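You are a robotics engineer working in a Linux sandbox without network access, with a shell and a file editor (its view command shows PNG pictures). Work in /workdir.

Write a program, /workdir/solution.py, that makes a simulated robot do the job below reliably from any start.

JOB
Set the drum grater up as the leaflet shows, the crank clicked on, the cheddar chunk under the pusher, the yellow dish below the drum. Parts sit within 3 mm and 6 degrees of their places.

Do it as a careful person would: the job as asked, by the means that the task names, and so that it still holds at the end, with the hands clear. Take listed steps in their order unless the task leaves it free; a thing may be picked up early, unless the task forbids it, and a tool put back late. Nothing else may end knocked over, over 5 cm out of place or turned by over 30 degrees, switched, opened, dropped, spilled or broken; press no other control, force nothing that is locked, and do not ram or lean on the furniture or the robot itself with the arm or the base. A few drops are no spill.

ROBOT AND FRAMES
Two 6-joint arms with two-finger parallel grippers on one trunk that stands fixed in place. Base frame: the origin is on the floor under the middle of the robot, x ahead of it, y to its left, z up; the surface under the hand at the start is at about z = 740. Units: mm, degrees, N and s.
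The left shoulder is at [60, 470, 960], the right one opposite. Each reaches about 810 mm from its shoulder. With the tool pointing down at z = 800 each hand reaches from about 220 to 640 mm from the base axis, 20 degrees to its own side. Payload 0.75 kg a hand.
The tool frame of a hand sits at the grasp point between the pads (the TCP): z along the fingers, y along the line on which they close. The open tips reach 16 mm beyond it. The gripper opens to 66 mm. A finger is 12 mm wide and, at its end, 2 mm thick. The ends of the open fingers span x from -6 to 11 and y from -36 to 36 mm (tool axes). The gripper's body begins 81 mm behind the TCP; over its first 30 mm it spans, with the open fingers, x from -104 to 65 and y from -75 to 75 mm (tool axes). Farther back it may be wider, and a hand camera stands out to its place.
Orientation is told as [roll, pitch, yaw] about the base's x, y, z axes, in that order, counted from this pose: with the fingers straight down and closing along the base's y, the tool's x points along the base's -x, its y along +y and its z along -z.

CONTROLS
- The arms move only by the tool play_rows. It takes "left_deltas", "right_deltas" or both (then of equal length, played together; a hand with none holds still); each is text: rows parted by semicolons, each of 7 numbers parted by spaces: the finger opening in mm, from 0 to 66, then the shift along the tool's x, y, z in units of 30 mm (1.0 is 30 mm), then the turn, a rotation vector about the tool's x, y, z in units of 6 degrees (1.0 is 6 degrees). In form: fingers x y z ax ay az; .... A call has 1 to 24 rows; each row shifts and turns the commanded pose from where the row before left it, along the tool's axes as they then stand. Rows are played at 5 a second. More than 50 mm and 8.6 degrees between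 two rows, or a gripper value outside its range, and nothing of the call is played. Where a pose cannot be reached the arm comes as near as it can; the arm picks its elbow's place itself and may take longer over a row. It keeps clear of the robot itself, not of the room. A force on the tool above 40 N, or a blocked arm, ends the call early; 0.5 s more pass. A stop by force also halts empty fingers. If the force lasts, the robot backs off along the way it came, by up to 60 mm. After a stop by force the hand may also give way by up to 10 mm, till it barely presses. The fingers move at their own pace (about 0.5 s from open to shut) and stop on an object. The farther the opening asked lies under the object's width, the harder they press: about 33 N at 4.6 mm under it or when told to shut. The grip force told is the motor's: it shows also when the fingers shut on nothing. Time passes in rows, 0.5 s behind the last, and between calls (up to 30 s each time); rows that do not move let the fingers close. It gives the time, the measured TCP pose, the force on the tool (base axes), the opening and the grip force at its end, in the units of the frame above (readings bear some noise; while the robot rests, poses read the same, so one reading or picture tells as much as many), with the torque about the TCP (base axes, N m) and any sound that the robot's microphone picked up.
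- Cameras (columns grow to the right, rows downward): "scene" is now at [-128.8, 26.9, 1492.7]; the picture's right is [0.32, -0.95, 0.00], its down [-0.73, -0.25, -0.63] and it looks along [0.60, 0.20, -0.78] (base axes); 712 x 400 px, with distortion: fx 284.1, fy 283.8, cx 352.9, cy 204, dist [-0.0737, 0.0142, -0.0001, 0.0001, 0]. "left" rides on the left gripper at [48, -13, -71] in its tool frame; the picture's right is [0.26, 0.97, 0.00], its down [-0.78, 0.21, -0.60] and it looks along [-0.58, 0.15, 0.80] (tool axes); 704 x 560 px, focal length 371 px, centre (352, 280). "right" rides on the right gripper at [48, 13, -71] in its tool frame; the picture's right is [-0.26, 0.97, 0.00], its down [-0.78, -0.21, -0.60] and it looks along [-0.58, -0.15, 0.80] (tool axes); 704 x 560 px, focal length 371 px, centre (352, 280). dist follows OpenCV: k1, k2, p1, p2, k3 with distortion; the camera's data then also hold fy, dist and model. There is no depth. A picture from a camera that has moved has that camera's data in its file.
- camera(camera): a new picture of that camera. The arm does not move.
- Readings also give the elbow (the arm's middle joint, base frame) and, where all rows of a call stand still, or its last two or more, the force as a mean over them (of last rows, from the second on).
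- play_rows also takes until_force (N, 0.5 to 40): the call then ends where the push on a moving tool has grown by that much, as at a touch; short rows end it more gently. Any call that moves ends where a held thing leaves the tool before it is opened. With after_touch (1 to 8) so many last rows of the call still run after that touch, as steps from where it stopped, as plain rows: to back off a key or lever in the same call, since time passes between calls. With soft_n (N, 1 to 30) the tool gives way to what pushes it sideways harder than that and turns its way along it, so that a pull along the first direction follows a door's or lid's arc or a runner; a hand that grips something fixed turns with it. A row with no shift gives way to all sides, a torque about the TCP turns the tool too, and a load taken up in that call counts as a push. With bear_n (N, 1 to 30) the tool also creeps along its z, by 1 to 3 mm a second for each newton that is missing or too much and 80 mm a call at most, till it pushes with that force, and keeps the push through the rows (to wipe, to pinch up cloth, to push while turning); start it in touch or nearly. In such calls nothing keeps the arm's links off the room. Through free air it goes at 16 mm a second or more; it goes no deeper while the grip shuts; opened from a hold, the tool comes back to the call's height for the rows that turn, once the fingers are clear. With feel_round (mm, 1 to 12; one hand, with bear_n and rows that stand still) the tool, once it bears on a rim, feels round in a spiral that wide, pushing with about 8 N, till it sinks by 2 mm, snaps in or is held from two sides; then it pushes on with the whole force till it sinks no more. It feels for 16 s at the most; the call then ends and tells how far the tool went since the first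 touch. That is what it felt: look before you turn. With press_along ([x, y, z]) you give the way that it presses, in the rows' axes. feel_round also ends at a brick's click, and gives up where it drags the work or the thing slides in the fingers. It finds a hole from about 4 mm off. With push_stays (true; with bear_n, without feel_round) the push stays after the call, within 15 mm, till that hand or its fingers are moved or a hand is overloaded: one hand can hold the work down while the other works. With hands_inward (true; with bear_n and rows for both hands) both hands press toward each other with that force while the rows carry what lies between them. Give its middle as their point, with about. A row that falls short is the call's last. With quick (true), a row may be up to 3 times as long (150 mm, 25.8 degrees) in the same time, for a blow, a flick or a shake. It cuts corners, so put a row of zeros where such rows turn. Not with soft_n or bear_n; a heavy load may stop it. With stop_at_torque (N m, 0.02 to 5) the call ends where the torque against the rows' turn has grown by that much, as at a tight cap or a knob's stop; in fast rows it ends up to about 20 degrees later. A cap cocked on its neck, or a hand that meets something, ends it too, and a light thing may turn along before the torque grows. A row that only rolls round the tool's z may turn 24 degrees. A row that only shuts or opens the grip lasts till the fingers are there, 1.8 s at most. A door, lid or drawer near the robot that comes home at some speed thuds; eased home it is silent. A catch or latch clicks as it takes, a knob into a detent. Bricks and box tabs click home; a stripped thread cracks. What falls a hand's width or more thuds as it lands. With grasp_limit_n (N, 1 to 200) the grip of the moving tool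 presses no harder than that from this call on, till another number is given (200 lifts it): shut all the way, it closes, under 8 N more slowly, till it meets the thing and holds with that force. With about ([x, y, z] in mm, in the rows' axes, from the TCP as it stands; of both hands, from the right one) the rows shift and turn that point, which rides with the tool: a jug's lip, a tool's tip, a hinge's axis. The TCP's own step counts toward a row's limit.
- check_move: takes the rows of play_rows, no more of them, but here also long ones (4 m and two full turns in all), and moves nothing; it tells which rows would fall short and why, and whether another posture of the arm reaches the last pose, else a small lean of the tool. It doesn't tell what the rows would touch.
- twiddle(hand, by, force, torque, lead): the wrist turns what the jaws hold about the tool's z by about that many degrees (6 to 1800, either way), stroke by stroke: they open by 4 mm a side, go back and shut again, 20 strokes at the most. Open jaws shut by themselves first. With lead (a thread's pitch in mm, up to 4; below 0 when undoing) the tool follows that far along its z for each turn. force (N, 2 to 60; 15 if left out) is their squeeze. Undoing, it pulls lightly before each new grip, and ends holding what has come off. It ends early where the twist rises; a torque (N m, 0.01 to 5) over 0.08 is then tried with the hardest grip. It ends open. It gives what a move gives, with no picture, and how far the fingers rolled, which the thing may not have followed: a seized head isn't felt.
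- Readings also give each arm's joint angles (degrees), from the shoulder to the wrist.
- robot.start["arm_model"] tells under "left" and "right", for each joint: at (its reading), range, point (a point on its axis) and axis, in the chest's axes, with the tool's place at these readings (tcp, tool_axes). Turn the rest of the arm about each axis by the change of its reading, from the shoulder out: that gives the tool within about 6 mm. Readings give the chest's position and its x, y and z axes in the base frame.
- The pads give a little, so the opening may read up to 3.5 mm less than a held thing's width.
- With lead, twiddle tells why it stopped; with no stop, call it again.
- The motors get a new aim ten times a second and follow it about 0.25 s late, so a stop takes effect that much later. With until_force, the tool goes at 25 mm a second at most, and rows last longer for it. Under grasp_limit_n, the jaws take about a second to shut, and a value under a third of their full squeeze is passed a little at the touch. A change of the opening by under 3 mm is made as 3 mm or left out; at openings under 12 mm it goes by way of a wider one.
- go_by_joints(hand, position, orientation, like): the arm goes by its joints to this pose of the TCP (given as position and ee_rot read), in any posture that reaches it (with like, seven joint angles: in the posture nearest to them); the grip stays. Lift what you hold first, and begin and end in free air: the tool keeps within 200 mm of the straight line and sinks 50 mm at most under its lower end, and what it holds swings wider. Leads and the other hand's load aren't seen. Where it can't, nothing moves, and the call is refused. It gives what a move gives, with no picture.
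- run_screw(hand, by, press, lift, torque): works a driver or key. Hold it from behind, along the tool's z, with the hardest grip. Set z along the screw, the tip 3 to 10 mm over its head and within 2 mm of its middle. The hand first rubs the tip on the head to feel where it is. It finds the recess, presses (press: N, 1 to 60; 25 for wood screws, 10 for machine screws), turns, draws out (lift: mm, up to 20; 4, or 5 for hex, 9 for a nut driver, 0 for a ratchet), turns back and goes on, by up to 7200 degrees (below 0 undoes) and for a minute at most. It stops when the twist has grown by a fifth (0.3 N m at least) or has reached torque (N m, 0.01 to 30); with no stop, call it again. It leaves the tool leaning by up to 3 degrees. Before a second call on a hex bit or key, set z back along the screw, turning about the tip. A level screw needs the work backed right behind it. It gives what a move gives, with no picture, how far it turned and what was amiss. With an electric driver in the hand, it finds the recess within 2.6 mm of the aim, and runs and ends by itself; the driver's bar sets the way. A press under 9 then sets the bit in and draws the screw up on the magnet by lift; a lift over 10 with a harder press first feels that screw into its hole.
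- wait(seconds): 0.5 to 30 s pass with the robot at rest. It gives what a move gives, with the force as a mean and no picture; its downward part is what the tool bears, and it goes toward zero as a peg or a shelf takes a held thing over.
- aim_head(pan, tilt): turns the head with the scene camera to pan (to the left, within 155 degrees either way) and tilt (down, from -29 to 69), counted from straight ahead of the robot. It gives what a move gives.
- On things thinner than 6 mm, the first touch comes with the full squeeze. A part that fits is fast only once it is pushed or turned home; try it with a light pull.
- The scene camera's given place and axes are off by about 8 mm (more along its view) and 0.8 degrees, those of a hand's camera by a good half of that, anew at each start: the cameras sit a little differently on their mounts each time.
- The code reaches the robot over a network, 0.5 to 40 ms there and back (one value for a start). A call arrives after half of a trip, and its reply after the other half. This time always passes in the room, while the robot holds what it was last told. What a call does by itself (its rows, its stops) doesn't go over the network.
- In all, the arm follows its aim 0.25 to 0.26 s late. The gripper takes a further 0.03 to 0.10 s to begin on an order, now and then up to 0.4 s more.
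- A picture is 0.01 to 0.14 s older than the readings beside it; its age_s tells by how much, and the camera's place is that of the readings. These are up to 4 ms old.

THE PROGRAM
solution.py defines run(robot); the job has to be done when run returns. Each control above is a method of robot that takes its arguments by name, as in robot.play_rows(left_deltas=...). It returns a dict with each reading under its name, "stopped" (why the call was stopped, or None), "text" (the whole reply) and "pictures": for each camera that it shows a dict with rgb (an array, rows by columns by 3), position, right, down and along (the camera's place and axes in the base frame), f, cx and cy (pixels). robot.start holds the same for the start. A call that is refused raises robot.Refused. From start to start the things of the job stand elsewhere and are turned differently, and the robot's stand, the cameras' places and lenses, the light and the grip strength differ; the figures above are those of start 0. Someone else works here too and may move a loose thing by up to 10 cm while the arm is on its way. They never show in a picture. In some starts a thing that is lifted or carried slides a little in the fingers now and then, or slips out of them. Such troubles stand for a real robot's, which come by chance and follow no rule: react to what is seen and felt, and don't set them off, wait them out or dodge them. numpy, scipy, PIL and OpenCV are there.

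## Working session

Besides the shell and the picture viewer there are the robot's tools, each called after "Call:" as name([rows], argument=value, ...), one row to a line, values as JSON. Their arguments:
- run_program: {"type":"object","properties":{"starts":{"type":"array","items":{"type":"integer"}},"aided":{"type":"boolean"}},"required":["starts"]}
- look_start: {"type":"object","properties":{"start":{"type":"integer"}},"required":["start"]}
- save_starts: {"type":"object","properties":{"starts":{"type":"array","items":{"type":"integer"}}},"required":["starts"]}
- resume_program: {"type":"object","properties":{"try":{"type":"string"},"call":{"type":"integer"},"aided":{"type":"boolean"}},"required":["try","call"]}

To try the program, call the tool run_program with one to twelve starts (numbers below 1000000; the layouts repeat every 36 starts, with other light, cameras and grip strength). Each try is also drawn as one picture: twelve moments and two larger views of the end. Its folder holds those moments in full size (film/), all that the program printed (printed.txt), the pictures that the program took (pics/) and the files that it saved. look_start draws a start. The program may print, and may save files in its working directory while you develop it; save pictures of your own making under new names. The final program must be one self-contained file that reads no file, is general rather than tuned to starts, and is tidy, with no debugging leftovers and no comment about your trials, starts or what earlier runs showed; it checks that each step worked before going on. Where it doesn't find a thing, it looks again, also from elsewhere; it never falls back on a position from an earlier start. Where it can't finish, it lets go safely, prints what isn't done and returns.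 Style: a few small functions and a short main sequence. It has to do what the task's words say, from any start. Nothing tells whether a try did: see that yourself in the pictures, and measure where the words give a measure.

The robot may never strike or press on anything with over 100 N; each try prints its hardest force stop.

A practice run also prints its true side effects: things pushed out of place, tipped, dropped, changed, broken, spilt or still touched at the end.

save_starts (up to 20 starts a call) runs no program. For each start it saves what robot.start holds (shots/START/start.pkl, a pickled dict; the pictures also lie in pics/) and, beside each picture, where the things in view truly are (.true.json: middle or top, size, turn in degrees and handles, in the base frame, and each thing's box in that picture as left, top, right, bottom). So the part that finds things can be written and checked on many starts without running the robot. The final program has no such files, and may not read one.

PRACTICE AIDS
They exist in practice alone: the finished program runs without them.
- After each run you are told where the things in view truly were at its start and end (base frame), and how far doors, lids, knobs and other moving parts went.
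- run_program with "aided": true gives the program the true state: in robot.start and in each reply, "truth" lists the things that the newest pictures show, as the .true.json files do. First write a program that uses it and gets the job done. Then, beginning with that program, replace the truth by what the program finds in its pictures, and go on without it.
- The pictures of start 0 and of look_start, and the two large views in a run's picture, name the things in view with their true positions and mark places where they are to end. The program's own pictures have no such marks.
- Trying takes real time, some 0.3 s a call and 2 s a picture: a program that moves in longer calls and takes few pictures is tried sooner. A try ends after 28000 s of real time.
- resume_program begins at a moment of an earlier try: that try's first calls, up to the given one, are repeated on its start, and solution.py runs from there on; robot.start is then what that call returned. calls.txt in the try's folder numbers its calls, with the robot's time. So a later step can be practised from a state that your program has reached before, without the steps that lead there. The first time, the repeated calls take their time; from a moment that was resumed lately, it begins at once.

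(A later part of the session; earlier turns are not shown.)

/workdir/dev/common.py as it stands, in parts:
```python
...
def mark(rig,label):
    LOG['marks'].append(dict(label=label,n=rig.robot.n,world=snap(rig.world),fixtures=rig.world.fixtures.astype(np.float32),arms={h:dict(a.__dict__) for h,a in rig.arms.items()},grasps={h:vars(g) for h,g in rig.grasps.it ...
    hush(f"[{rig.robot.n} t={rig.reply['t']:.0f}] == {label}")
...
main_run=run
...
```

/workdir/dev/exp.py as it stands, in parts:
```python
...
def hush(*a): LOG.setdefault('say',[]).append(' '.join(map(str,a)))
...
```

View /workdir/runs/052_start251/film.png

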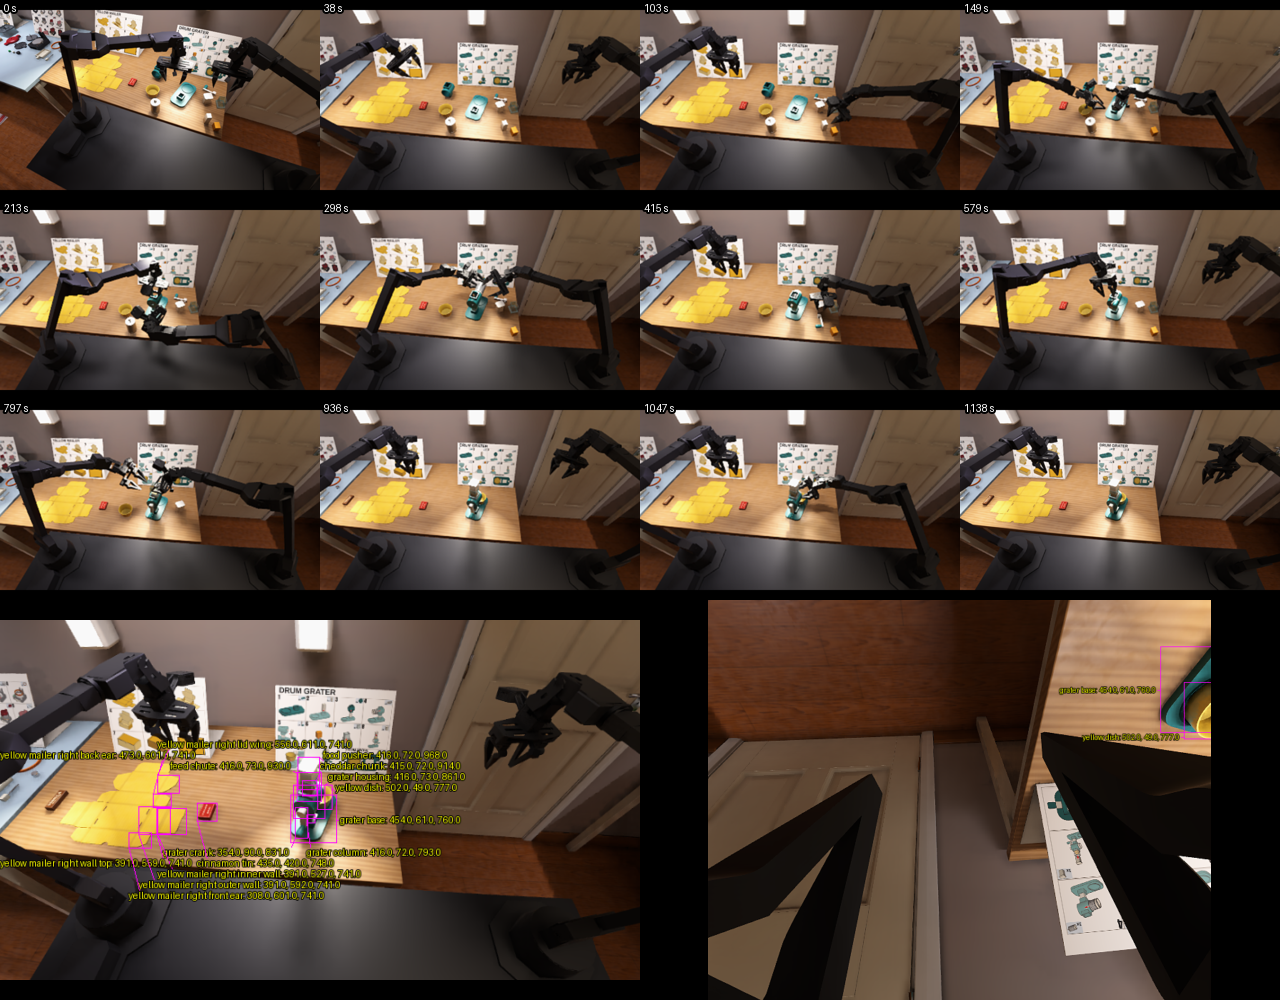

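```bash
cd /workdir && ls runs/052_start251 runs/052_start251/film | head -40; for r in runs/051_* runs/052_*; do echo "== $r: $(wc -l < $r/calls.txt) calls; $(cat $r/printed.txt | tr '\n' '|')"; done; df -h /workdir | tail -1
```

```text
runs/052_start251:
calls.txt
film
film.png
pics
printed.txt
solution.py

runs/052_start251/film:
00_0s.png
01_38s.png
02_103s.png
03_149s.png
04_213s.png
05_298s.png
06_415s.png
07_579s.png
08_797s.png
09_936s.png
10_1047s.png
11_1138s.png
== runs/051_start216: 481 calls; Looking again: the cheddar is not where it was.|
== runs/051_start218: 524 calls; 
== runs/051_start219: 523 calls; 
== runs/051_start222: 874 calls; Looking again: the steps do not come to an end.|
== runs/051_start225: 659 calls; Looking again: stopped in row 4 (right hand): the held thing left the tool; the commanded pose is now the measured one.|Looking again: the base is not where it was.|Looking again: the housing is not where it was.|
== runs/051_start226: 601 calls; Looking again: cannot make out the base.|Looking again: stopped in row 7 (right hand): the held thing left the tool; the commanded pose is now the measured one.|Looking again: stopped in row 7 (right hand): the held thing left the tool; the commanded pose is now the measured one.|
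== runs/052_start227: 446 calls; Looking again: the crank is not where it was.|
== runs/052_start229: 478 calls; Looking again: the cheddar has turned in the fingers.|
== runs/052_start236: 486 calls; 
== runs/052_start244: 513 calls; 
== runs/052_start249: 506 calls; Looking again: the cheddar is not where it was.|
== runs/052_start251: 528 calls; 
/dev/vda        252G  4.7G   77G   6% /
```

```bash
cd /workdir && cat build.sh && cat dev/main.py 2>/dev/null | head -80; ls dev; cat say.py; cat src/h_plan.py
```

```text
#!/bin/bash
cd /workdir
if [ -z "$1" ]; then cat src/[a-z]_*.py > solution.py; else cat src/[a-z]_*.py dev/common.py dev/exp.py dev/$1.py > solution.py; fi
python3 -m py_compile solution.py && wc -l solution.py
def dev(robot): main_run(robot)
common.py
e1.py
e2.py
e3.py
e4.py
e5.py
exp.py
main.py
peek.py
r.py
survey.py
import sys,pickle,glob
L=pickle.load(open(glob.glob(f'/workdir/runs/{sys.argv[1]}*')[-1]+'/log.pkl','rb'))
S=L.get('say',[]); a=sys.argv[2:]
if a and a[0]=='-s': S=[s for s in S if 'stroke' not in s]; a=a[1:]
if a: S=S[slice(*[int(x) if x else None for x in a[0].split(':')])]
print('\n'.join(S))
# ------------------------------------------------------------------------------------------------------------- planning

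STANDOFF = 55
MIDDLE = np.array([360, 0, TABLE])
DECK_EDGE = np.array([182, 838])
BALL_ROOM = 1.2 * BALL_RADII + 1.5
STRAIN_ZONE = np.array([20, 20, 45, 90, 35, 30])


def other(side):
    return "right" if side == "left" else "left"


class Obstacles:
    """What an arm has to keep clear of: the things on the table, ghosts of parts where they will be, and the other arm.

    That arm counts where it is and at the tool poses in sweep.
    """
    CORNER, CELL, CELLS = np.array([160, -480, TABLE]), 8, np.array([84, 140, 48])

    def __init__(self, world, without=(), arm=None, sweep=(), ghosts=()):
        things = [*((name, world.pose(name)) for name in world.parts if name not in without), *ghosts]
        clouds = [placed(pose, SHAPES[name].surface[0]) for name, pose in things]
        self.tree = cKDTree(np.concatenate(clouds + [world.fixtures]), balanced_tree=False)
        empty = np.ones(self.CELLS, bool)
        empty[self.cells(self.tree.data)] = False
        self.rough = self.CELL * distance_transform_edt(empty)
        self.arm = [] if arm is None else world.balls(arm, world.joints_for(arm, np.array([world.pose(arm), *sweep])))

    def cells(self, points):
        cells = np.clip(np.rint((points - self.CORNER) / self.CELL), 0, self.CELLS - 1).astype(int)
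        return tuple(np.moveaxis(cells, -1, 0))

    def distance(self, points):
        """Roughly how far each point is from the nearest thing."""
        return self.rough[self.cells(points)]

    def clearance(self, centres, radii):
        """Least free distance of each set of balls."""
        deck = norm(np.maximum(centres[..., ::2] - DECK_EDGE, 0), axis=-1)
        free = np.minimum(deck, centres[..., 2] - TABLE + 0.14 * radii)
        for balls in self.arm:
            free = np.minimum(free, (cdist(centres.reshape(-1, 3), balls) - BALL_ROOM - 10).min(1).reshape(free.shape))
        things = self.distance(centres)
        near = (things < np.minimum(radii + 16, 36)) & (np.minimum(free, things) - radii > -12).all(-1, keepdims=True)
        things[near] = self.tree.query(centres[near], eps=0.05)[0]
        return (np.minimum(free, things) - radii).min(-1)


def strain(q):
    """Cost of a posture, which grows toward the joint limits."""
    room = np.minimum(q - JOINT_LIMITS[0], JOINT_LIMITS[1] - q)
    return np.where(room.min(-1) < 6, np.inf, 3 * (np.maximum(1 - room / STRAIN_ZONE, 0) ** 2).sum(-1))


def spaced(corners, pace=1.0):
    """Postures along straight joint moves from corner to corner, a row apart, slower at both ends."""
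    dense = np.concatenate([np.linspace(a, b, 12)[:-1] for a, b in zip(corners, corners[1:])] + [corners[-1:]])
    tools = forward(dense)
    travel, swing = apart(tools[:-1], tools[1:])
    lengths = np.max([travel / 25, swing / 5.5, np.abs(np.diff(dense, axis=0)).max(1) / 7], 0)
    rows = np.r_[0, np.cumsum(lengths / pace + 1e-6)]
    speeds = np.ones(int(rows[-1]) + 2)
    speeds[[0, -1]] = 0.5
    marks = speeds.cumsum() / speeds.sum() * rows[-1]
    return np.column_stack([np.interp(marks, rows, joint) for joint in dense.T])


def detours(world, side, start, goal):
    """Batches of ways between two postures, given by their corners: first plain ones, then ever more scattered ones."""
    def raised(q, height):
        return np.clip(world.joints_for(side, shift(z=height) @ world.tool_at(side, q)), *(JOINT_LIMITS + [[5], [-5]]))

    yield ([[start, goal]] + [[start, raised((start + goal) / 2, height), goal] for height in (50, 120)]
           + [[start, raised(start, up), raised(goal, down), goal] for up in (1, 60, 140) for down in (1, 60, 140)])
    for scatter in np.outer([10, 20], [1, 1, 1, 2, 1, 2]):
        yield [[start, *(raised(RANDOM.normal(q, scatter), 60) for q in (start, goal)), goal] for _ in range(60)]


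def route(world, side, goal, gap):
    """Corners of a free way through joint space for an arm and what it holds."""
    start, load = world.joints[side], world.held_by(side)
    obstacles = Obstacles(world, [load], other(side))
    cargo = np.zeros((0, 3)) if load is None else placed(world.pose(load, side), SHAPES[load].surface[0][:80])
    radii = np.r_[BALL_ROOM, np.full(len(cargo), 5)]

    def free(q):
        centres = np.concatenate([world.balls(side, q, gap), placed(world.tool_at(side, q), cargo)], -2)
        return obstacles.clearance(centres, radii)

    def cost(corners):
        path = spaced(corners, 0.6)
        room, low = free(path), np.clip(TABLE + 150 - world.tool_at(side, path)[:, 2, 3], 0, 40) * (load is None)
        near_start = np.interp(np.arange(len(path)), [3, 8], [1, 0])
        blocked = (room < np.minimum(tight[0] * near_start, tight[1] * near_start[::-1])).any()
        return np.inf if blocked else len(room) + (np.maximum(25 - room, 0) ** 2 + low).sum() / 30

    tight = np.minimum(free(np.array([start, goal])) - 1, 0)
    if tight[1] < -12:
        raise Stuck(f"no room for the {side} arm")
    for ways in detours(world, side, start, goal):
        costs = [cost(np.array(way)) for way in ways]
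        if min(costs) < np.inf:
            return np.array(ways[np.argmin(costs)])
    raise Stuck(f"no free way for the {side} arm")


def viewpoint(world, side, points, distance, unlike=(), sweep=()):
    """A posture from which a hand's camera sees most of the points, across the lines of sight given in unlike."""
    count, target, camera = 6000, points.mean(0), f"{side} camera"
    bearing, roll = RANDOM.uniform(0, 360, (2, count))
    slant, reach = RANDOM.uniform(100, 170, count), distance * 2.4 ** RANDOM.uniform(0, 1, count)
    eyes = shift(*target) @ turn(z=bearing) @ turn(y=slant) @ shift(z=-reach) @ turn(z=roll) @ turn(x=-19)
    q = world.joints_for(side, eyes @ world.pose(side, camera))
    costs = strain(q) / 3 + 2 * reach / distance + norm(q - world.joints[side], axis=1) / 150
    costs += sum(2.5 * (unit(target - eyes[:, :3, 3]) @ sight) ** 2 for sight in unlike)
    order = np.argsort(costs)[:min(1200, np.isfinite(costs).sum())]
    order = order[Obstacles(world, (), other(side), sweep).clearance(world.balls(side, q[order]), BALL_ROOM) > 12][:40]
    if not len(order):
        raise Trouble(f"no viewpoint for the {side} camera")
    shown = [world.unhidden(placed(inv(eyes[k]), points), camera, eye=eyes[k]).mean() for k in order]
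    return q[order[np.argmin(costs[order] - 3 * np.array(shown) / (max(shown) + 1e-6))]]


@dataclass
class Grasp:
    """Tool poses in a part's frame, each with the width between the pads, a cost and whether it will do for seating.

    A grasp with a skew stands at that angle to the part's faces, and the part turns to suit the shutting fingers.
    """
    pose: np.ndarray
    width: np.ndarray
    cost: np.ndarray
    seats: np.ndarray
    skew: np.ndarray

    def __getitem__(self, index):
        return Grasp(*(values[index] for values in vars(self).values()))

    @property
    def opening(self):
        return np.minimum(self.width + 16 + 0.6 * np.abs(self.skew), OPEN)


def joined(grasps):
    return Grasp(*map(np.concatenate, zip(*(vars(some).values() for some in grasps))))


def approaches(pinches):
    """All ways to come at the pinches."""
    angles, flips = (values.ravel() for values in np.meshgrid(np.arange(0, 360, 15), [0, 180]))
    return joined(Grasp(pinch.frame @ turn(y=angles) @ turn(z=flips) @ shift(-3, 0, pinch.tip - 16),
                        *(np.full(len(angles), value) for value in (pinch.width, pinch.cost, pinch.seats, 0)))
                  for pinch in pinches)


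def clear_of(name, grasps):
    """Those of the grasps that leave the open fingers clear of the part."""
    tree = cKDTree(SHAPES[name].surface[0])
    balls = placed(grasps.pose @ shift(z=-np.arange(0, 50, 6))[:, None], hand_balls(grasps.opening))
    return grasps[(tree.query(balls)[0] - 1.1 * BALL_RADII[:balls.shape[-2]]).min((0, 2)) > 1.5]


@cache
def grasps_of(name):
    return clear_of(name, approaches(PINCHES[name]))


def stretched_grasps(name, pose):
    """Grasps for an arm that has to stretch: less deep, or swung about the vertical."""
    grasps = approaches(PINCHES[name])
    tools = pose @ grasps.pose
    upright = np.flatnonzero((np.abs(tools[:, 2, 1]) < 0.2) & (tools[:, 2, 2] < -0.2))
    index, skews, short = grid(upright, [-28, -14, 0, 14, 28], [0, 4]).T
    some, tools = grasps[index.astype(int)], tools[index.astype(int)]
    pads = shift(*(tools @ PADS)[:, :3, 3].T)
    swung = inv(pose) @ pads @ turn(z=skews) @ inv(pads) @ tools @ shift(z=-short)
    return clear_of(name, Grasp(swung, some.width, some.cost + np.abs(skews) / 7 + short / 2, skews > np.inf, skews))


def grasp_costs(world, obstacles, grasps, poses, lift=UP):
    """Cost for each hand, pose of a part and grasp, where the hand can come at the part and carry it off by lift."""
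    tools = poses[:, None] @ grasps.pose
    costs = np.full((len(SIDES), *tools.shape[:2]), np.inf)
    level = np.nonzero(tools[..., 2, 2] < 0.1)
    tools = tools[level]
    stations = np.array([tools, tools @ shift(z=-STANDOFF), shift(*lift) @ tools, tools @ shift(z=-15)])
    for side, side_costs in zip(SIDES, costs):
        q = world.joints_for(side, stations)
        effort = strain(q).max(0) + np.where(np.abs(q - q[0]).max((0, 2)) > 40, np.inf, 0)
        fine = np.isfinite(effort)
        where, room = tuple(index[fine] for index in level), np.full(fine.sum(), 50.0)
        for posture in q[:, fine]:
            free = room > 0
            balls = world.balls(side, posture[free], grasps.opening[where[1][free]])[:, :-5]
            room[free] = np.minimum(room[free], obstacles.clearance(balls, BALL_ROOM[:-5]))
        side_costs[where] = np.where(room > 0, effort[fine] + np.maximum(1 - room / 12, 0) ** 2, np.inf)
    return costs + grasps.cost / 2


def first_grasps(world, name, obstacles, held):
    """A part's grasps and their costs for each hand where it is; if it is held, by that grasp alone."""
    grasps, pose = grasps_of(name), world.pose(name)
    if held is None:
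        costs = grasp_costs(world, obstacles, grasps, pose[None], world.way_out(name))[:, 0]
        if costs.min() > 3 and world.frames[name].parent == "room":
            grasps = joined([grasps, stretched_grasps(name, pose)])
            costs = grasp_costs(world, obstacles, grasps, pose[None], world.way_out(name))[:, 0]
        for failed in (pose for part, pose in world.failed_grasps if part == name):
            distance, angle = apart((SYMMETRIES[name] @ failed)[:, None], grasps.pose)
            costs += 0.8 * ((distance < 10) & (angle < 20)).any(0)
        return grasps, costs
    side = world.frames[name].parent
    grasps = joined([replace(held, pose=world.pose(side, name))[None], grasps])
    costs = np.full((len(SIDES), len(grasps.cost)), np.inf)
    costs[list(SIDES).index(side), 0] = 0
    return grasps, costs


def stopovers(world, name, obstacles, count, place_costs):
    """Poses, spread over the cheapest places on the table, in which a part can be put down, and a cost for each."""
    shape = SHAPES[name]
    room = np.minimum(obstacles.distance(TOP[:, None] + np.outer([15, 50], [0, 0, 1])).min(1), world.margins + 15)
    costs = place_costs + (70 - np.minimum(room, 70)) / 18
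    spots = spread_out(TOP, np.where(room < 0.45 * shape.radius + 15, np.inf, costs), count, 50)
    rests = (rests_of(name)[:, None] @ SYMMETRIES[name][:1 if name == "drum" else None]).reshape(-1, 4, 4)
    rests = rests[np.sort(np.unique(rests[:, 2, :3].round(1) + 0, axis=0, return_index=True)[1])]
    same = rests[:, 2, :3] @ world.pose(name)[2, :3] > 0.7
    turns = turn(z=np.arange(0, 360, 12 if name == "drum" else 24) + RANDOM.uniform(0, 24, (len(spots), 1)))
    poses = shift(*spots.T)[:, None, None] @ turns[:, :, None] @ rests
    points = placed(poses, shape.surface[0][:100])
    free = np.minimum(obstacles.distance(points), world.margins[top_cells(points)] + 5).min(-1) > 18
    costs = np.where(same | (rests[:, 2, 2] > 0.99), 0, 3) + 0.07 * np.arange(len(spots))[:, None, None]
    return poses[free], np.broadcast_to(costs, free.shape)[free]


@dataclass
class Move:
    """One hand takes a part by a grasp and brings it to one of some poses."""
    side: str
    grasp: Grasp
    pose: np.ndarray
    index: int


def cheapest(costs, grasps, poses, name):
    """The move with the least of the costs, which are given for each hand, pose and grasp."""
    if np.isinf(costs.min(initial=np.inf)):
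        raise Stuck(f"no way to take the {name} and bring it there")
    side, index, grasp = np.unravel_index(costs.argmin(), costs.shape)
    return Move(list(SIDES)[side], grasps[grasp], poses[index], index)


def plan_transfer(world, name, goals, entry, goal_costs, held=None):
    """The first move of the cheapest series that brings a part to a goal; the goals come first among the poses."""
    around = Obstacles(world, [name])
    grasps, pick = first_grasps(world, name, around, held)
    direct = np.full((len(SIDES), len(goals), len(grasps.cost)), np.inf)
    direct[..., grasps.seats] = grasp_costs(world, around, grasps[grasps.seats], goals, entry) + goal_costs[..., None]
    if (pick + direct.min(1)).min() < direct.min() + 5:
        return cheapest(pick[:, None] + direct, grasps, goals, name)
    for spots, tries in ((10, 80), (24, 250)):
        luck = RANDOM.uniform(0, 3, len(grasps.cost))
        some = np.unique([np.argsort(cost + luck)[:tries] for cost in (pick.min(0), direct.min((0, 1)), grasps.cost)])
        stops, stop_costs = stopovers(world, name, around, spots, norm(TOP - MIDDLE, axis=1) / 110)
        at_stops, ends = grasp_costs(world, around, grasps[some], stops), direct[..., some]
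        for _ in range(3):
            onward = (at_stops + ends.min(1)[:, None]).min((0, 2)) + stop_costs + 3
            ends = np.concatenate([direct[..., some], at_stops + onward[:, None]], 1)
        costs = pick[:, None, some] + ends
        if costs.min() < np.inf or np.isinf(pick.min() + direct.min()):
            break
    return cheapest(costs, grasps[some], np.r_[goals, stops], name)


def plan_aside(world, name, ghosts, held=None):
    """The move that puts a part down away from the middle, clear of the ghosts, and in reach once these are real."""
    grasps, pick = first_grasps(world, name, Obstacles(world, [name]), held)
    some = np.argsort(pick.min(0) + RANDOM.uniform(0, 1, len(grasps.cost)))[:min(60, np.isfinite(pick).any(0).sum())]
    later = Obstacles(world, [name] * (held is not None), ghosts=ghosts)
    places = np.maximum(200 - norm(TOP - MIDDLE, axis=1), 0) / 50 + norm(TOP - world.pose(name)[:3, 3], axis=1) / 200
    for spots in (16, 60):
        stops, stop_costs = stopovers(world, name, later, spots, places + np.maximum(TOP[:, 0] - 560, 0) / 30)
        costs = pick[:, None, some] + grasp_costs(world, later, grasps[some], stops) + stop_costs[:, None]
        if costs.min(initial=np.inf) < np.inf:
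            break
    return cheapest(costs, grasps[some], stops, name)


def plan_guide(world, name, grasps, ways, way_costs, arm=None):
    """The best hand, but for arm, and grasp to lead a part, without lifting it, along one of the ways."""
    obstacles = Obstacles(world, world.borne_by(name) + [world.held_by(arm)], arm)
    costs = grasp_costs(world, obstacles, grasps, ways.reshape(-1, 4, 4), np.zeros(3))
    costs[[side == arm for side in SIDES]] = np.inf
    costs = costs.reshape(len(SIDES), *ways.shape[:2], -1).max(2) + way_costs[:, None]
    return cheapest(costs, grasps, ways[:, -1], name)
```

```bash
cd /workdir && cat dev/common.py dev/exp.py; cat src/j_survey.py
```

```text
# ===== DEV =====
import pickle, time, traceback, sys
np.set_printoptions(precision=2,suppress=True,linewidth=200)
NAMES={'grater base':'base','grater housing':'housing','shredding drum':'drum','grater column':'column','cheddar chunk':'cheddar','food pusher':'pusher','feed chute':'chute','yellow dish':'dish','grater crank':'crank'}
def truthpose(t):
    n=NAMES[t['name']]; c=np.array(t['centre'])
    if n=='crank': return shift(*c)@turn(z=t['yaw'])@turn(x=t['tilt'])@shift(-33.5,0,-23)
    return shift(c[0],c[1],740)@turn(z=t['yaw'])
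LOG=dict(calls=[],pics=[],tracks=[],marks=[],truth={})
def snap(w): return dict({k:(v.copy() if hasattr(v,'copy') else v) for k,v in w.__dict__.items() if k not in('frames','fixtures','margins')},margins=w.margins,frames={n:(f.parent,f.slot,f.rest.copy(),f.error.copy()) for n,f in w.frames.items()})
def unsnap(w,s):
    w.__dict__.update({k:(v.copy() if hasattr(v,'copy') else v) for k,v in s.items()}); w.frames={n:Frame(*f) for n,f in s['frames'].items()}; return w
class Spy:
    def __init__(s,robot): s.r=robot; s.start=robot.start; s.Refused=robot.Refused; s.n=0; s.note(robot.start)
    def note(s,r):
        for t in r.get('truth') or []: LOG['truth'][t['name']]=t
    def __getattr__(s,name):
        def call(**kw):
            s.n+=1; r=getattr(s.r,name)(**kw); s.note(r)
            LOG['calls'].append((s.n,name,kw,{k:v for k,v in r.items() if k!='pictures'}))
            if r.get('pictures'): s.shot={c:{k:v for k,v in p.items() if k!='rgb'} for c,p in r['pictures'].items()}
            return r
        return call
_picture=Rig.picture
def picture(self,camera,shot=None):
    p=_picture(self,camera,shot); p.n=self.robot.n if shot is None else 0
    LOG['pics'].append(dict(n=p.n,camera=camera,shot=self.robot.shot[camera] if shot is None else {k:v for k,v in shot.items() if k!='rgb'},world=snap(self.world))); p.k=len(LOG['pics'])-1
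    return p
Rig.picture=picture
_track=World.track
def track(self,name,pic,*a,**k):
    q=_track(self,name,pic,*a,**k); LOG['tracks'].append((pic.k,name,q,self.pose(name,pic.camera))); return q
World.track=track
def mark(rig,label):
    LOG['marks'].append(dict(label=label,n=rig.robot.n,world=snap(rig.world),fixtures=rig.world.fixtures.astype(np.float32),arms={h:dict(a.__dict__) for h,a in rig.arms.items()},grasps={h:vars(g) for h,g in rig.grasps.items()},clicked=rig.clicked))
    hush(f"[{rig.robot.n} t={rig.reply['t']:.0f}] == {label}")
def restore(rig,run,label):
    import glob
    m=[m for m in pickle.load(open(glob.glob(f'/workdir/runs/{run}*')[-1]+'/log.pkl','rb'))['marks'] if m['label']==label or m['n']==label][-1]
    unsnap(rig.world,m['world']); rig.world.fixtures=m['fixtures'].astype(float); rig.grasps={h:Grasp(**g) for h,g in m['grasps'].items()}; rig.clicked=m['clicked']
    for h in SIDES: rig.arms[h].__dict__.update(m['arms'][h])
    rig.robot.n=m['n']
main_run=run
def run(robot):
    spy=Spy(robot); t=time.process_time()
    try: dev(spy)
    except Exception: traceback.print_exc(file=sys.stdout)
    finally: LOG['cpu']=time.process_time()-t; pickle.dump(LOG,open('log.pkl','wb'))
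def resume(robot,run,label):
    rig=Rig(robot); restore(rig,run,label); return rig
def f1(a): return ' '.join(f'{x:.1f}' for x in np.ravel(a))
def trace(owner,name,after):
    f=owner[name] if isinstance(owner,dict) else getattr(owner,name)
    def g(*a,**k):
        r=f(*a,**k); after(r,*a,**k); return r
    if isinstance(owner,dict): owner[name]=g
    else: setattr(owner,name,g)
def hush(*a): LOG.setdefault('say',[]).append(' '.join(map(str,a)))
_print=print
def print(*a,**k):
    _print(*a,**k); hush('PRINT',len(LOG['calls']),*a)
    if sys.exc_info()[0] and not issubclass(sys.exc_info()[0],Trouble): _print(traceback.format_exc()); hush(traceback.format_exc())
say=print
G=globals()
def tiltof(M): return int(np.degrees(np.arccos(np.clip(-M[2,2],-1,1))))
def planned(T,w,n,*a,**k): hush('plan',n,T.side,T.index,'tilt',tiltof(w.pose(n)@T.grasp.pose),tiltof(T.pose@T.grasp.pose),'w',T.grasp.width,'sk',T.grasp.skew,'at',f1(T.grasp.pose[:3,3]),'to',T.pose[:3,3].round())
for n in ('plan_transfer','plan_aside'): trace(G,n,planned)
trace(G,'plan_guide',lambda T,w,n,*a,**k: hush('guide',n,T.side,T.index,'tilt',tiltof(T.pose@T.grasp.pose),'sk',T.grasp.skew))
def held(r,rig,h,**k):
    n=rig.world.held_by(h); hush(f' [{rig.robot.n}] hold',n,r,f'{rig.world.gaps[h]:.1f} q{LOG["tracks"][-1][2] or 0:.2f}',f1(log6(inv(PADS)@rig.world.pose(n,h)@rig.grasps[h].pose@PADS)))
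trace(G,'check_hold',held)
def seatoff(f): return f1(log6(inv(f.seat.pose)@f.rig.world.pose(f.name,f.seat.host)))
trace(Fitting,'stroke',lambda r,f,end,force: hush(f'  [{f.rig.robot.n}] stroke {end:.1f} F{force}:',seatoff(f),'|',f1(f.rig.reply[f.side+'_force'])))
trace(Fitting,'line_up',lambda r,f: hush(f' [{f.rig.robot.n}] lined',seatoff(f),'sd',f1(np.sqrt(np.diag(f.rig.world.relative(f.name,f.seat.host)[2])))))
trace(Fitting,'draw_out',lambda r,f: hush(f' [{f.rig.robot.n}] DRAWN OUT',f.name))
def seated(r,rig,n,h): hush(f' [{rig.robot.n}] seated',n,f1(log6(inv(rig.world.nearest_seat(n).pose)@rig.world.pose(n,SEATS[n].host)))); mark(rig,n)
trace(G,'check_seat',seated)
trace(G,'survey',lambda r,rig: (hush('parts',{n:(rig.world.frames[n].parent[:3],*rig.world.pose(n)[:3,3].round().astype(int).tolist()) for n in rig.world.parts}),mark(rig,'survey')))
trace(G,'put_down',lambda r,rig,*a: mark(rig,'down'))
trace(G,'fetch',lambda r,rig,n,*a: mark(rig,'fetched '+n))
trace(G,'drag',lambda r,rig,way: (hush('dragged',f1(log6(inv(way[-1])@rig.world.pose('base')))),mark(rig,'dragged')))
trace(G,'turn_drum',lambda r,rig,a: (hush('turned by',round(a,1),'now',round(crank_angle(rig.world),1)),mark(rig,'turned')))
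trace(G,'hang_crank',lambda r,rig: (hush('hangs',round(crank_angle(rig.world),1)),mark(rig,'crank')))
trace(G,'haul',lambda r,rig,h,way: hush(f' [{rig.robot.n}] hauled',f1(log6(inv(way[-1])@rig.world.pose('base')))))
trace(World,'read_turn',lambda r,w,n,p: hush('  turn',n,f'lead {r:.0f}'))
_play=Rig.play
def play(self,rows,**o):
    try: _play(self,rows,**o)
    finally:
        extra=[l for l in self.reply['text'].split('\n') if 'stops so far' not in l and not l.startswith(('t:','left_','right_','chest','head','left joints','right joints'))]
        if extra or self.reply['stopped']: hush(f'[{self.robot.n}] TEXT',self.reply['stopped'],'|'.join(extra)[:300])
Rig.play=play
def carry_on(rig):
    try: empty_hands(rig); assemble(rig)
    except Trouble as e: print('first:',e)
    if not set_up_grater(rig): give_up(rig)
trace(G,'lay_down',lambda r,rig,*a: mark(rig,'laid'))
def at_pic(rig,run,n,side,name):
    import glob
    L=pickle.load(open(glob.glob(f'/workdir/runs/{run}*')[-1]+'/log.pkl','rb')); p=[p for p in L['pics'] if p['n']==n][0]
    unsnap(rig.world,p['world']); rig.robot.n=n-1; w=rig.world; g=grasps_of(name)
    rig.grasps={side:g[apart(w.pose(side,name),g.pose)[0].argmin()]}
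    for h in SIDES: rig.arms[h].rest_at(w.joints[h])
    rig.arms[side].opening=0; rig.robot.n=n-1
# --------------------------------------------------------------------------------------------------------------- survey

OVERVIEWS = {"left": [[-46, -22, 129, 13, 65, 29], [-42, 25, 75, 2, 36, 124], [7, -4, 111, -34, 47, -148]],
             "right": [[32, 0, 94, 0, 88, -54], [53, 34, 56, -15, 51, -140], [2, 0, 120, 69, 48, 95]]}


def park(rig, *sides):
    for side in sorted(sides, key=lambda side: -rig.world.pose(side)[1, 3] * SIDES[side]):
        if np.abs(rig.world.joints[side] - PARK[side]).max() > 5:
            rig.travel(side, PARK[side])


def clear_posture(world, side, q, scatter):
    """A posture well clear of everything, as near to q as may be after scattering it by so many degrees."""
    spreads = np.linspace(scatter, scatter + 10, 200)[:, None] * [1, 0.7, 0.7, 2, 1.3, 4]
    options = q + spreads * RANDOM.standard_normal(spreads.shape)
    room = Obstacles(world, (), other(side)).clearance(world.balls(side, options, OPEN), BALL_ROOM)
    return options[np.argmax(np.minimum(room, 20) * (joint_room(options) > 8))]


def overview(rig, scatter):
    """Pictures of the whole table from the head and from above with both hands."""
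    park(rig, *SIDES)
    rig.read(rig.robot.aim_head(pan=4 + RANDOM.uniform(-scatter, scatter), tilt=50))
    pictures = [rig.picture("scene")]
    for side, postures in OVERVIEWS.items():
        rig.arms[side].opening = OPEN
        for q in postures:
            rig.travel(side, clear_posture(rig.world, side, q, scatter))
            pictures.append(rig.picture(side))
        park(rig, side)
    return pictures


def survey(rig):
    """Finds all parts, looking again from other places for those that it misses."""
    for scatter in (0, 6, 9):
        missing = Survey(rig.world, overview(rig, scatter), 20 + 5 * scatter).find_parts()
        if not missing:
            return
    raise Trouble(f"cannot find the {' and the '.join(missing)}")
```

```bash
cd /workdir && cat > dev/stk.py <<'EOF'
_clear=clear_for
def clear_for(rig,name,moved):
    hush('STUCK',name,repr(sys.exc_info()[1]),moved,'|'.join(l.strip().split('\n')[0].split(', ')[-1] for l in traceback.format_tb(sys.exc_info()[2])))
    mark(rig,'stuck')
    if len(moved)>3: raise KeyboardInterrupt
    return _clear(rig,name,moved)
def dev(robot):
    try: main_run(robot)
    except KeyboardInterrupt: pass
EOF
./build.sh stk; cat runs/051_start222/calls.txt | awk 'NR<=70' | cut -c1-100 | awk '{printf "%s; ", $0} END{print ""}' | cut -c1-2500
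```

```text
2509 solution.py
1 3.0 s play_rows; 2 6.8 s play_rows; 3 8.0 s aim_head; 4 8.0 s camera; 5 11.9 s play_rows; 6 11.9 s camera; 7 16.8 s play_rows; 8 16.8 s camera; 9 22.4 s play_rows; 10 27.7 s play_rows; 11 31.9 s play_rows; 12 31.9 s camera; 13 37.3 s play_rows; 14 40.9 s play_rows; 15 44.9 s play_rows; 16 44.9 s camera; 17 50.4 s play_rows; 18 51.3 s play_rows; 19 51.4 s camera; 20 56.9 s play_rows; 21 62.2 s play_rows; 22 66.3 s play_rows; 23 66.4 s camera; 24 71.8 s play_rows; 25 74.2 s play_rows; 26 103.8 s play_rows; 27 103.8 s camera; 28 105.7 s play_rows; 29 105.8 s camera; 30 107.4 s play_rows; 31 108.7 s play_rows; 32 109.9 s play_rows; 33 112.0 s play_rows; 34 112.1 s camera; 35 117.2 s play_rows; 36 117.2 s camera; 37 119.3 s play_rows; 38 121.0 s play_rows; 39 122.2 s play_rows; 40 124.5 s play_rows; 41 124.6 s camera; 42 130.5 s play_rows; 43 130.5 s camera; 44 132.6 s play_rows; 45 132.6 s camera; 46 134.4 s play_rows; 47 135.8 s play_rows; 48 137.1 s play_rows; 49 138.4 s play_rows; 50 139.6 s play_rows; 51 141.7 s play_rows; 52 141.8 s camera; 53 145.7 s play_rows; 54 145.8 s camera; 55 147.8 s play_rows; 56 149.6 s play_rows; 57 150.7 s play_rows; 58 153.3 s play_rows; 59 153.3 s camera; 60 160.2 s play_rows; 61 165.9 s play_rows; 62 167.8 s play_rows; 63 167.8 s camera; 64 169.7 s play_rows; 65 169.8 s camera; 66 171.3 s play_rows; 67 172.7 s play_rows; 68 173.8 s play_rows; 69 176.0 s play_rows; 70 176.0 s camera; 
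```

Call:
run_program(starts=[222], aided=true)

```text
start 222: the program ran to its end; ended at 1343 s after 600 calls; force stops 0; side effects: none; picture: runs/053_start222/film.png
truly, at the start (base frame, mm): grater base middle [592.0, 80.0, 760.0], turned -99.0 degrees; grater column middle [416.0, -82.0, 777.0], turned -54.0 degrees; grater housing middle [457.0, 25.0, 790.0], turned -40.0 degrees; shredding drum middle [486.0, 283.0, 795.0], turned -42.0 degrees; cheddar chunk middle [447.0, 179.0, 761.0], turned 42.0 degrees; feed chute middle [507.0, -143.0, 770.0], turned -169.0 degrees; food pusher middle [350.0, 71.0, 773.0], turned 111.0 degrees; yellow dish middle [344.0, 192.0, 761.0], turned -90.0 degrees; grater crank middle [608.0, -109.0, 752.0], turned -123.0 degrees; cinnamon tin middle [485.0, 420.0, 748.0], turned 0.0 degrees; yellow mailer right inner wall middle [441.0, 527.0, 741.0], turned to 0.0 degrees (shut 90.0, open 0.0); yellow mailer right wall top middle [441.0, 559.0, 741.0], turned to 0.0 degrees (shut 90.0, open 0.0)
truly, at the end (base frame, mm): grater base middle [592.0, 80.0, 760.0], turned -99.0 degrees; grater column middle [585.0, 41.0, 793.0], turned -99.0 degrees; grater housing middle [585.0, 41.0, 861.0], turned -98.0 degrees; shredding drum middle [585.0, 42.0, 865.0], turned 171.0 degrees; cheddar chunk middle [584.0, 41.0, 914.0], turned 82.0 degrees; feed chute middle [585.0, 41.0, 930.0], turned -98.0 degrees; food pusher middle [584.0, 41.0, 968.0], turned 82.0 degrees; yellow dish middle [600.0, 129.0, 777.0], turned -31.0 degrees; grater crank middle [574.0, -21.0, 831.0], turned 171.0 degrees; cinnamon tin middle [485.0, 420.0, 748.0], turned 0.0 degrees; yellow mailer right inner wall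 middle [441.0, 527.0, 741.0], turned to 0.0 degrees (shut 90.0, open 0.0); yellow mailer right wall top middle [441.0, 559.0, 741.0], turned to 0.0 degrees (shut 90.0, open 0.0); yellow mailer right outer wall middle [441.0, 592.0, 741.0], turned to -0.0 degrees (shut 90.0, open 0.0); yellow mailer right front ear middle [358.0, 601.0, 741.0], turned to -0.0 degrees (shut 90.0, open 0.0); yellow mailer right back ear middle [523.0, 601.0, 741.0], turned to 0.0 degrees (shut 90.0, open 0.0)
truly, parts that move: yellow mailer right inner wall turns from 90 (shut) to 0 (open) degrees: 0 at the start, 0 to 0 on the way, 0 at the end; yellow mailer right wall top turns from 90 (shut) to 0 (open) degrees: 0 at the start, 0 to 0 on the way, 0 at the end; yellow mailer right outer wall turns from 90 (shut) to 0 (open) degrees: -0 at the start, -0 to -0 on the way, -0 at the end; yellow mailer right front ear turns from 90 (shut) to 0 (open) degrees: -0 at the start, -0 to -0 on the way, -0 at the end; yellow mailer right back ear turns from 90 (shut) to 0 (open) degrees: 0 at the start, 0 to 0 on the way, 0 at the end; yellow mailer right lid wing turns from 90 (shut) to 0 (open) degrees: 0 at the start, 0 to 0 on the way, 0 at the end
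Looking again: the housing slid in the fingers.
Looking again: stopped in row 10 (left hand): the held thing left the tool; the commanded pose is now the measured one.
Looking again: stopped in row 8 (left hand): the held thing left the tool; the commanded pose is now the measured one.
```

```bash
cd /workdir && ./build.sh && python3 say.py 053_start222 -s | cut -c1-220 | head -90; ls runs/051_start222/pics | head -30 | tr '\n' ' '; cat runs/051_start222/pics/$(ls runs/051_start222/pics | grep json | sed -n 5p) | head -c 900
```

```text
2396 solution.py
parts {'base': ('roo', 597, 75, 740), 'housing': ('roo', 461, 20, 740), 'dish': ('roo', 349, 188, 740), 'drum': ('roo', 492, 279, 740), 'crank': ('roo', 650, -100, 753), 'cheddar': ('roo', 452, 174, 740), 'pusher': ('roo
[25 t=74] == survey
STUCK column Stuck('no way to take the column and bring it there') [] in assemble|in fit|in g|in fetch|in g|in plan_transfer|in cheapest
[25 t=74] == stuck
plan pusher left 0 tilt 0 0 w 52.0 sk 0 at 0.0 3.0 70.0 to [392. 294. 740.]
 [35] hold pusher True 50.7 q0.64 -0.1 0.1 1.0 0.0 -0.2 -0.1
 [39] hold pusher True 50.7 q0.92 -0.2 0.1 1.4 -0.0 -0.2 -0.3
[44 t=128] == down
STUCK column Stuck('no way to take the column and bring it there') ['pusher'] in assemble|in fit|in g|in fetch|in g|in plan_transfer|in cheapest
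[44 t=128] == stuck
plan housing left 55 tilt 15 15 w 41.6 sk 0 at 1.1 0.0 100.5 to [392. 390. 740.]
 [54] hold housing True 41.3 q0.97 0.9 -0.0 0.3 0.2 0.0 0.1
 [57] hold housing False 41.3 q0.98 2.2 -0.0 6.1 0.2 -0.1 -0.1
PRINT 57 Looking again: the housing slid in the fingers.
 [58] hold housing True 41.3 q0.98 2.1 -0.0 6.2 0.2 -0.1 -0.1
plan housing left 12 tilt 15 14 w 41.6 sk 0 at 1.6 -0.0 107.1 to [392. 390. 740.]
 [60] hold housing True 41.3 q0.97 2.2 -0.0 6.2 0.2 -0.1 -0.1
[65 t=163] == down
parts {'base': ('roo', 597, 75, 740), 'housing': ('roo', 392, 390, 740), 'dish': ('roo', 349, 188, 740), 'drum': ('roo', 491, 278, 740), 'crank': ('roo', 649, -100, 753), 'cheddar': ('roo', 452, 174, 740), 'pusher': ('ro
[89 t=235] == survey
plan column right 22 tilt 14 15 w 26 sk 0 at 1.9 0.0 42.1 to [362.   0. 740.]
 [98] hold column True 25.0 q0.87 -1.0 -0.1 -0.5 -1.9 -0.2 0.3
 [100] hold column True 25.0 q0.93 -1.0 -0.2 -0.5 -2.0 -0.4 0.4
[105 t=263] == down
plan column left 1 tilt 44 44 w 30 sk 0 at 0.0 0.7 61.9 to [590.  35. 756.]
 [118] hold column True 28.9 q0.94 -1.4 -0.1 -0.9 0.1 -0.7 -0.5
 [120] hold column True 28.9 q0.94 -1.5 -0.2 -1.6 0.2 0.2 -0.6
[120 t=290] == fetched column
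 [124] lined -1.5 0.8 33.0 -0.0 0.1 0.2 sd 0.3 0.3 0.2 0.3 0.2 0.4
 [136] hold column True 28.9 q0.92 -1.5 -0.1 -1.6 0.0 0.1 -0.9
 [140] seated column -0.0 -0.0 0.0 0.3 -0.1 0.1
[140 t=321] == column
  turn housing lead 20
plan housing left 109 tilt 30 29 w 41.6 sk 0 at 6.1 0.0 97.6 to [344. -48. 740.]
 [153] hold housing True 41.3 q0.91 -0.2 -0.0 -0.4 -0.1 0.2 -0.0
 [157] hold housing True 41.3 q0.96 -0.0 -0.1 -0.5 -0.3 -0.3 -0.0
[162 t=370] == down
plan housing left 0 tilt 59 60 w 49.7 sk 0 at -0.0 -9.3 97.9 to [589.  35. 811.]
 [173] hold housing True 49.1 q0.97 -0.5 -0.1 -0.3 -0.5 -0.2 -0.5
 [177] hold housing True 49.1 q0.99 -0.6 -0.2 -0.3 -0.4 -0.0 -0.4
[177 t=405] == fetched housing
 [181] lined -0.0 -0.5 29.6 0.0 -0.1 -0.1 sd 0.6 0.4 0.3 0.3 0.4 0.4
 [190] hold housing True 49.1 q0.99 -0.6 -0.2 -0.4 -0.4 -0.2 -0.3
 [194] seated housing -0.0 0.0 -0.3 0.1 0.1 -0.1
[194 t=430] == housing
  turn drum lead 16
plan drum left 37 tilt 45 44 w 55.6 sk 0 at -6.8 1.8 70.8 to [343. -52. 768.]
 [206] hold drum True 54.6 q0.89 0.5 -0.0 -0.1 -0.1 0.0 0.0
 [209] hold drum True 54.6 q0.86 0.4 -0.1 -0.1 -0.1 -0.2 0.1
[214 t=467] == down
plan drum left 1 tilt 15 75 w 55.6 sk 0 at -10.1 2.7 3.7 to [598.  89. 866.]
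 [223] hold drum True 54.2 q0.98 1.2 -0.1 -0.7 -0.2 0.1 -1.0
 [226] hold drum True 54.2 q0.92 1.2 -0.1 -0.2 -0.1 -3.1 -1.1
[226 t=488] == fetched drum
 [230] lined 1.3 1.9 -83.9 -0.5 0.1 -0.1 sd 0.7 0.6 0.5 0.4 0.4 1.0
 [251] hold drum True 54.2 q0.00 1.1 0.0 -0.1 -0.3 -3.1 -1.2
 [255] seated drum -0.4 -0.2 -1.6 -0.0 -0.0 -0.2
[255 t=541] == drum
  turn drum lead 98
plan crank right 174 tilt 32 32 w 9.0 sk 0 at 41.6 7.2 4.5 to [422. -69. 752.]
 [272] hold crank True 7.8 q0.97 -0.2 -0.1 1.0 0.8 -0.1 0.4
 [276] hold crank True 7.8 q0.87 1.6 -0.1 2.3 1.5 1.6 0.4
[281 t=604] == down
plan crank left 60 tilt 56 29 w 22.0 sk 0 at 68.2 7.1 40.3 to [331.  14. 740.]
 [293] hold crank True 20.7 q0.97 -0.2 0.1 0.1 0.4 0.8 0.1
 [296] hold crank True 20.7 q0.97 -0.3 0.1 -0.1 0.5 0.5 0.0
[301 t=645] == down
plan crank right 3 tilt 15 75 w 24.2 sk 0 at -5.0 -0.0 19.0 to [583.  -5. 866.]
 [314] hold crank True 23.0 q0.84 1.0 0.0 2.0 -0.5 -0.2 1.3
 [317] hold crank True 23.0 q0.93 2.8 -0.1 2.9 -0.3 -0.8 0.6
[317 t=675] == fetched crank
 [322] lined -4.7 -2.8 19.4 -0.8 1.1 -0.2 sd 0.4 0.4 0.3 0.6 0.4 1.5
guide drum left 0 tilt 37 sk 0
 [343] hold crank True 23.0 q0.96 2.8 -0.1 2.9 -0.4 -1.2 -0.0
[345] TEXT None heard: snap
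  turn crank lead 1297
hangs -3.0
[352 t=748] == crank
plan cheddar left 40 tilt 15 15 w 30 sk 0 at 4.7 0.0 39.0 to [362.   0. 740.]
 [364] hold cheddar True 29.6 q0.73 1.9 -0.3 -1.6 -0.0 -0.7 -0.2
[365] TEXT stopped in row 10 (left hand): the held thing left the tool; the commanded pose is now the measured one stopped in row 10 (left hand): the held thing left the tool; the commanded pose is now the measured one
PRINT 365 Looking again: stopped in row 10 (left hand): the held thing left the tool; the commanded pose is now the measured one.
  turn crank lead 3052
parts {'base': ('roo', 596, 75, 740), 'housing': ('col', 590, 36, 811), 'dish': ('roo', 349, 188, 740), 'drum': ('hou', 597, 90, 866), 'crank': ('dru', 583, -4, 866), 'cheddar': ('roo', 451, 140, 740), 'pusher': ('roo', 
[391 t=855] == survey
plan cheddar left 0 tilt 59 60 w 38 sk 0 at -0.0 -4.6 39.1 to [589.  36. 894.]
 [401] hold cheddar True 37.8 q0.49 -0.4 -0.2 -0.6 -0.1 -2.1 -0.2
[402] TEXT stopped in row 8 (left hand): the held thing left the tool; the commanded pose is now the measured one heard: thud|stopped in row 8 (left hand): the held thing left the tool; the commanded pose is now the meas
PRINT 402 Looking again: stopped in row 8 (left hand): the held thing left the tool; the commanded pose is now the measured one.
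 [403] hold cheddar False 15.6 q0.77 -1.9 -0.2 13.1 -0.2 2.2 -0.2
000_left.json 000_left.png 000_right.json 000_right.png 000_scene.json 000_scene.png 005_scene.json 005_scene.png 007_left.json 007_left.png 010_left.json 010_left.png 016_left.json 016_left.png 022_right.json 022_right.png 026_right.json 026_right.png 032_right.json 032_right.png 038_left.json 038_left.png 040_left.json 040_left.png 046_left.json 046_left.png 049_left.json 049_left.png 055_left.json 055_left.png {"position": [230.5, 354.6, 1046.7], "right": [0.8777, 0.417, 0.236], "down": [0.1826, -0.7465, 0.6399], "along": [0.443, -0.5185, -0.7313], "f": 370.8, "cx": 352.0, "cy": 280.0, "age_s": 0.04}
```

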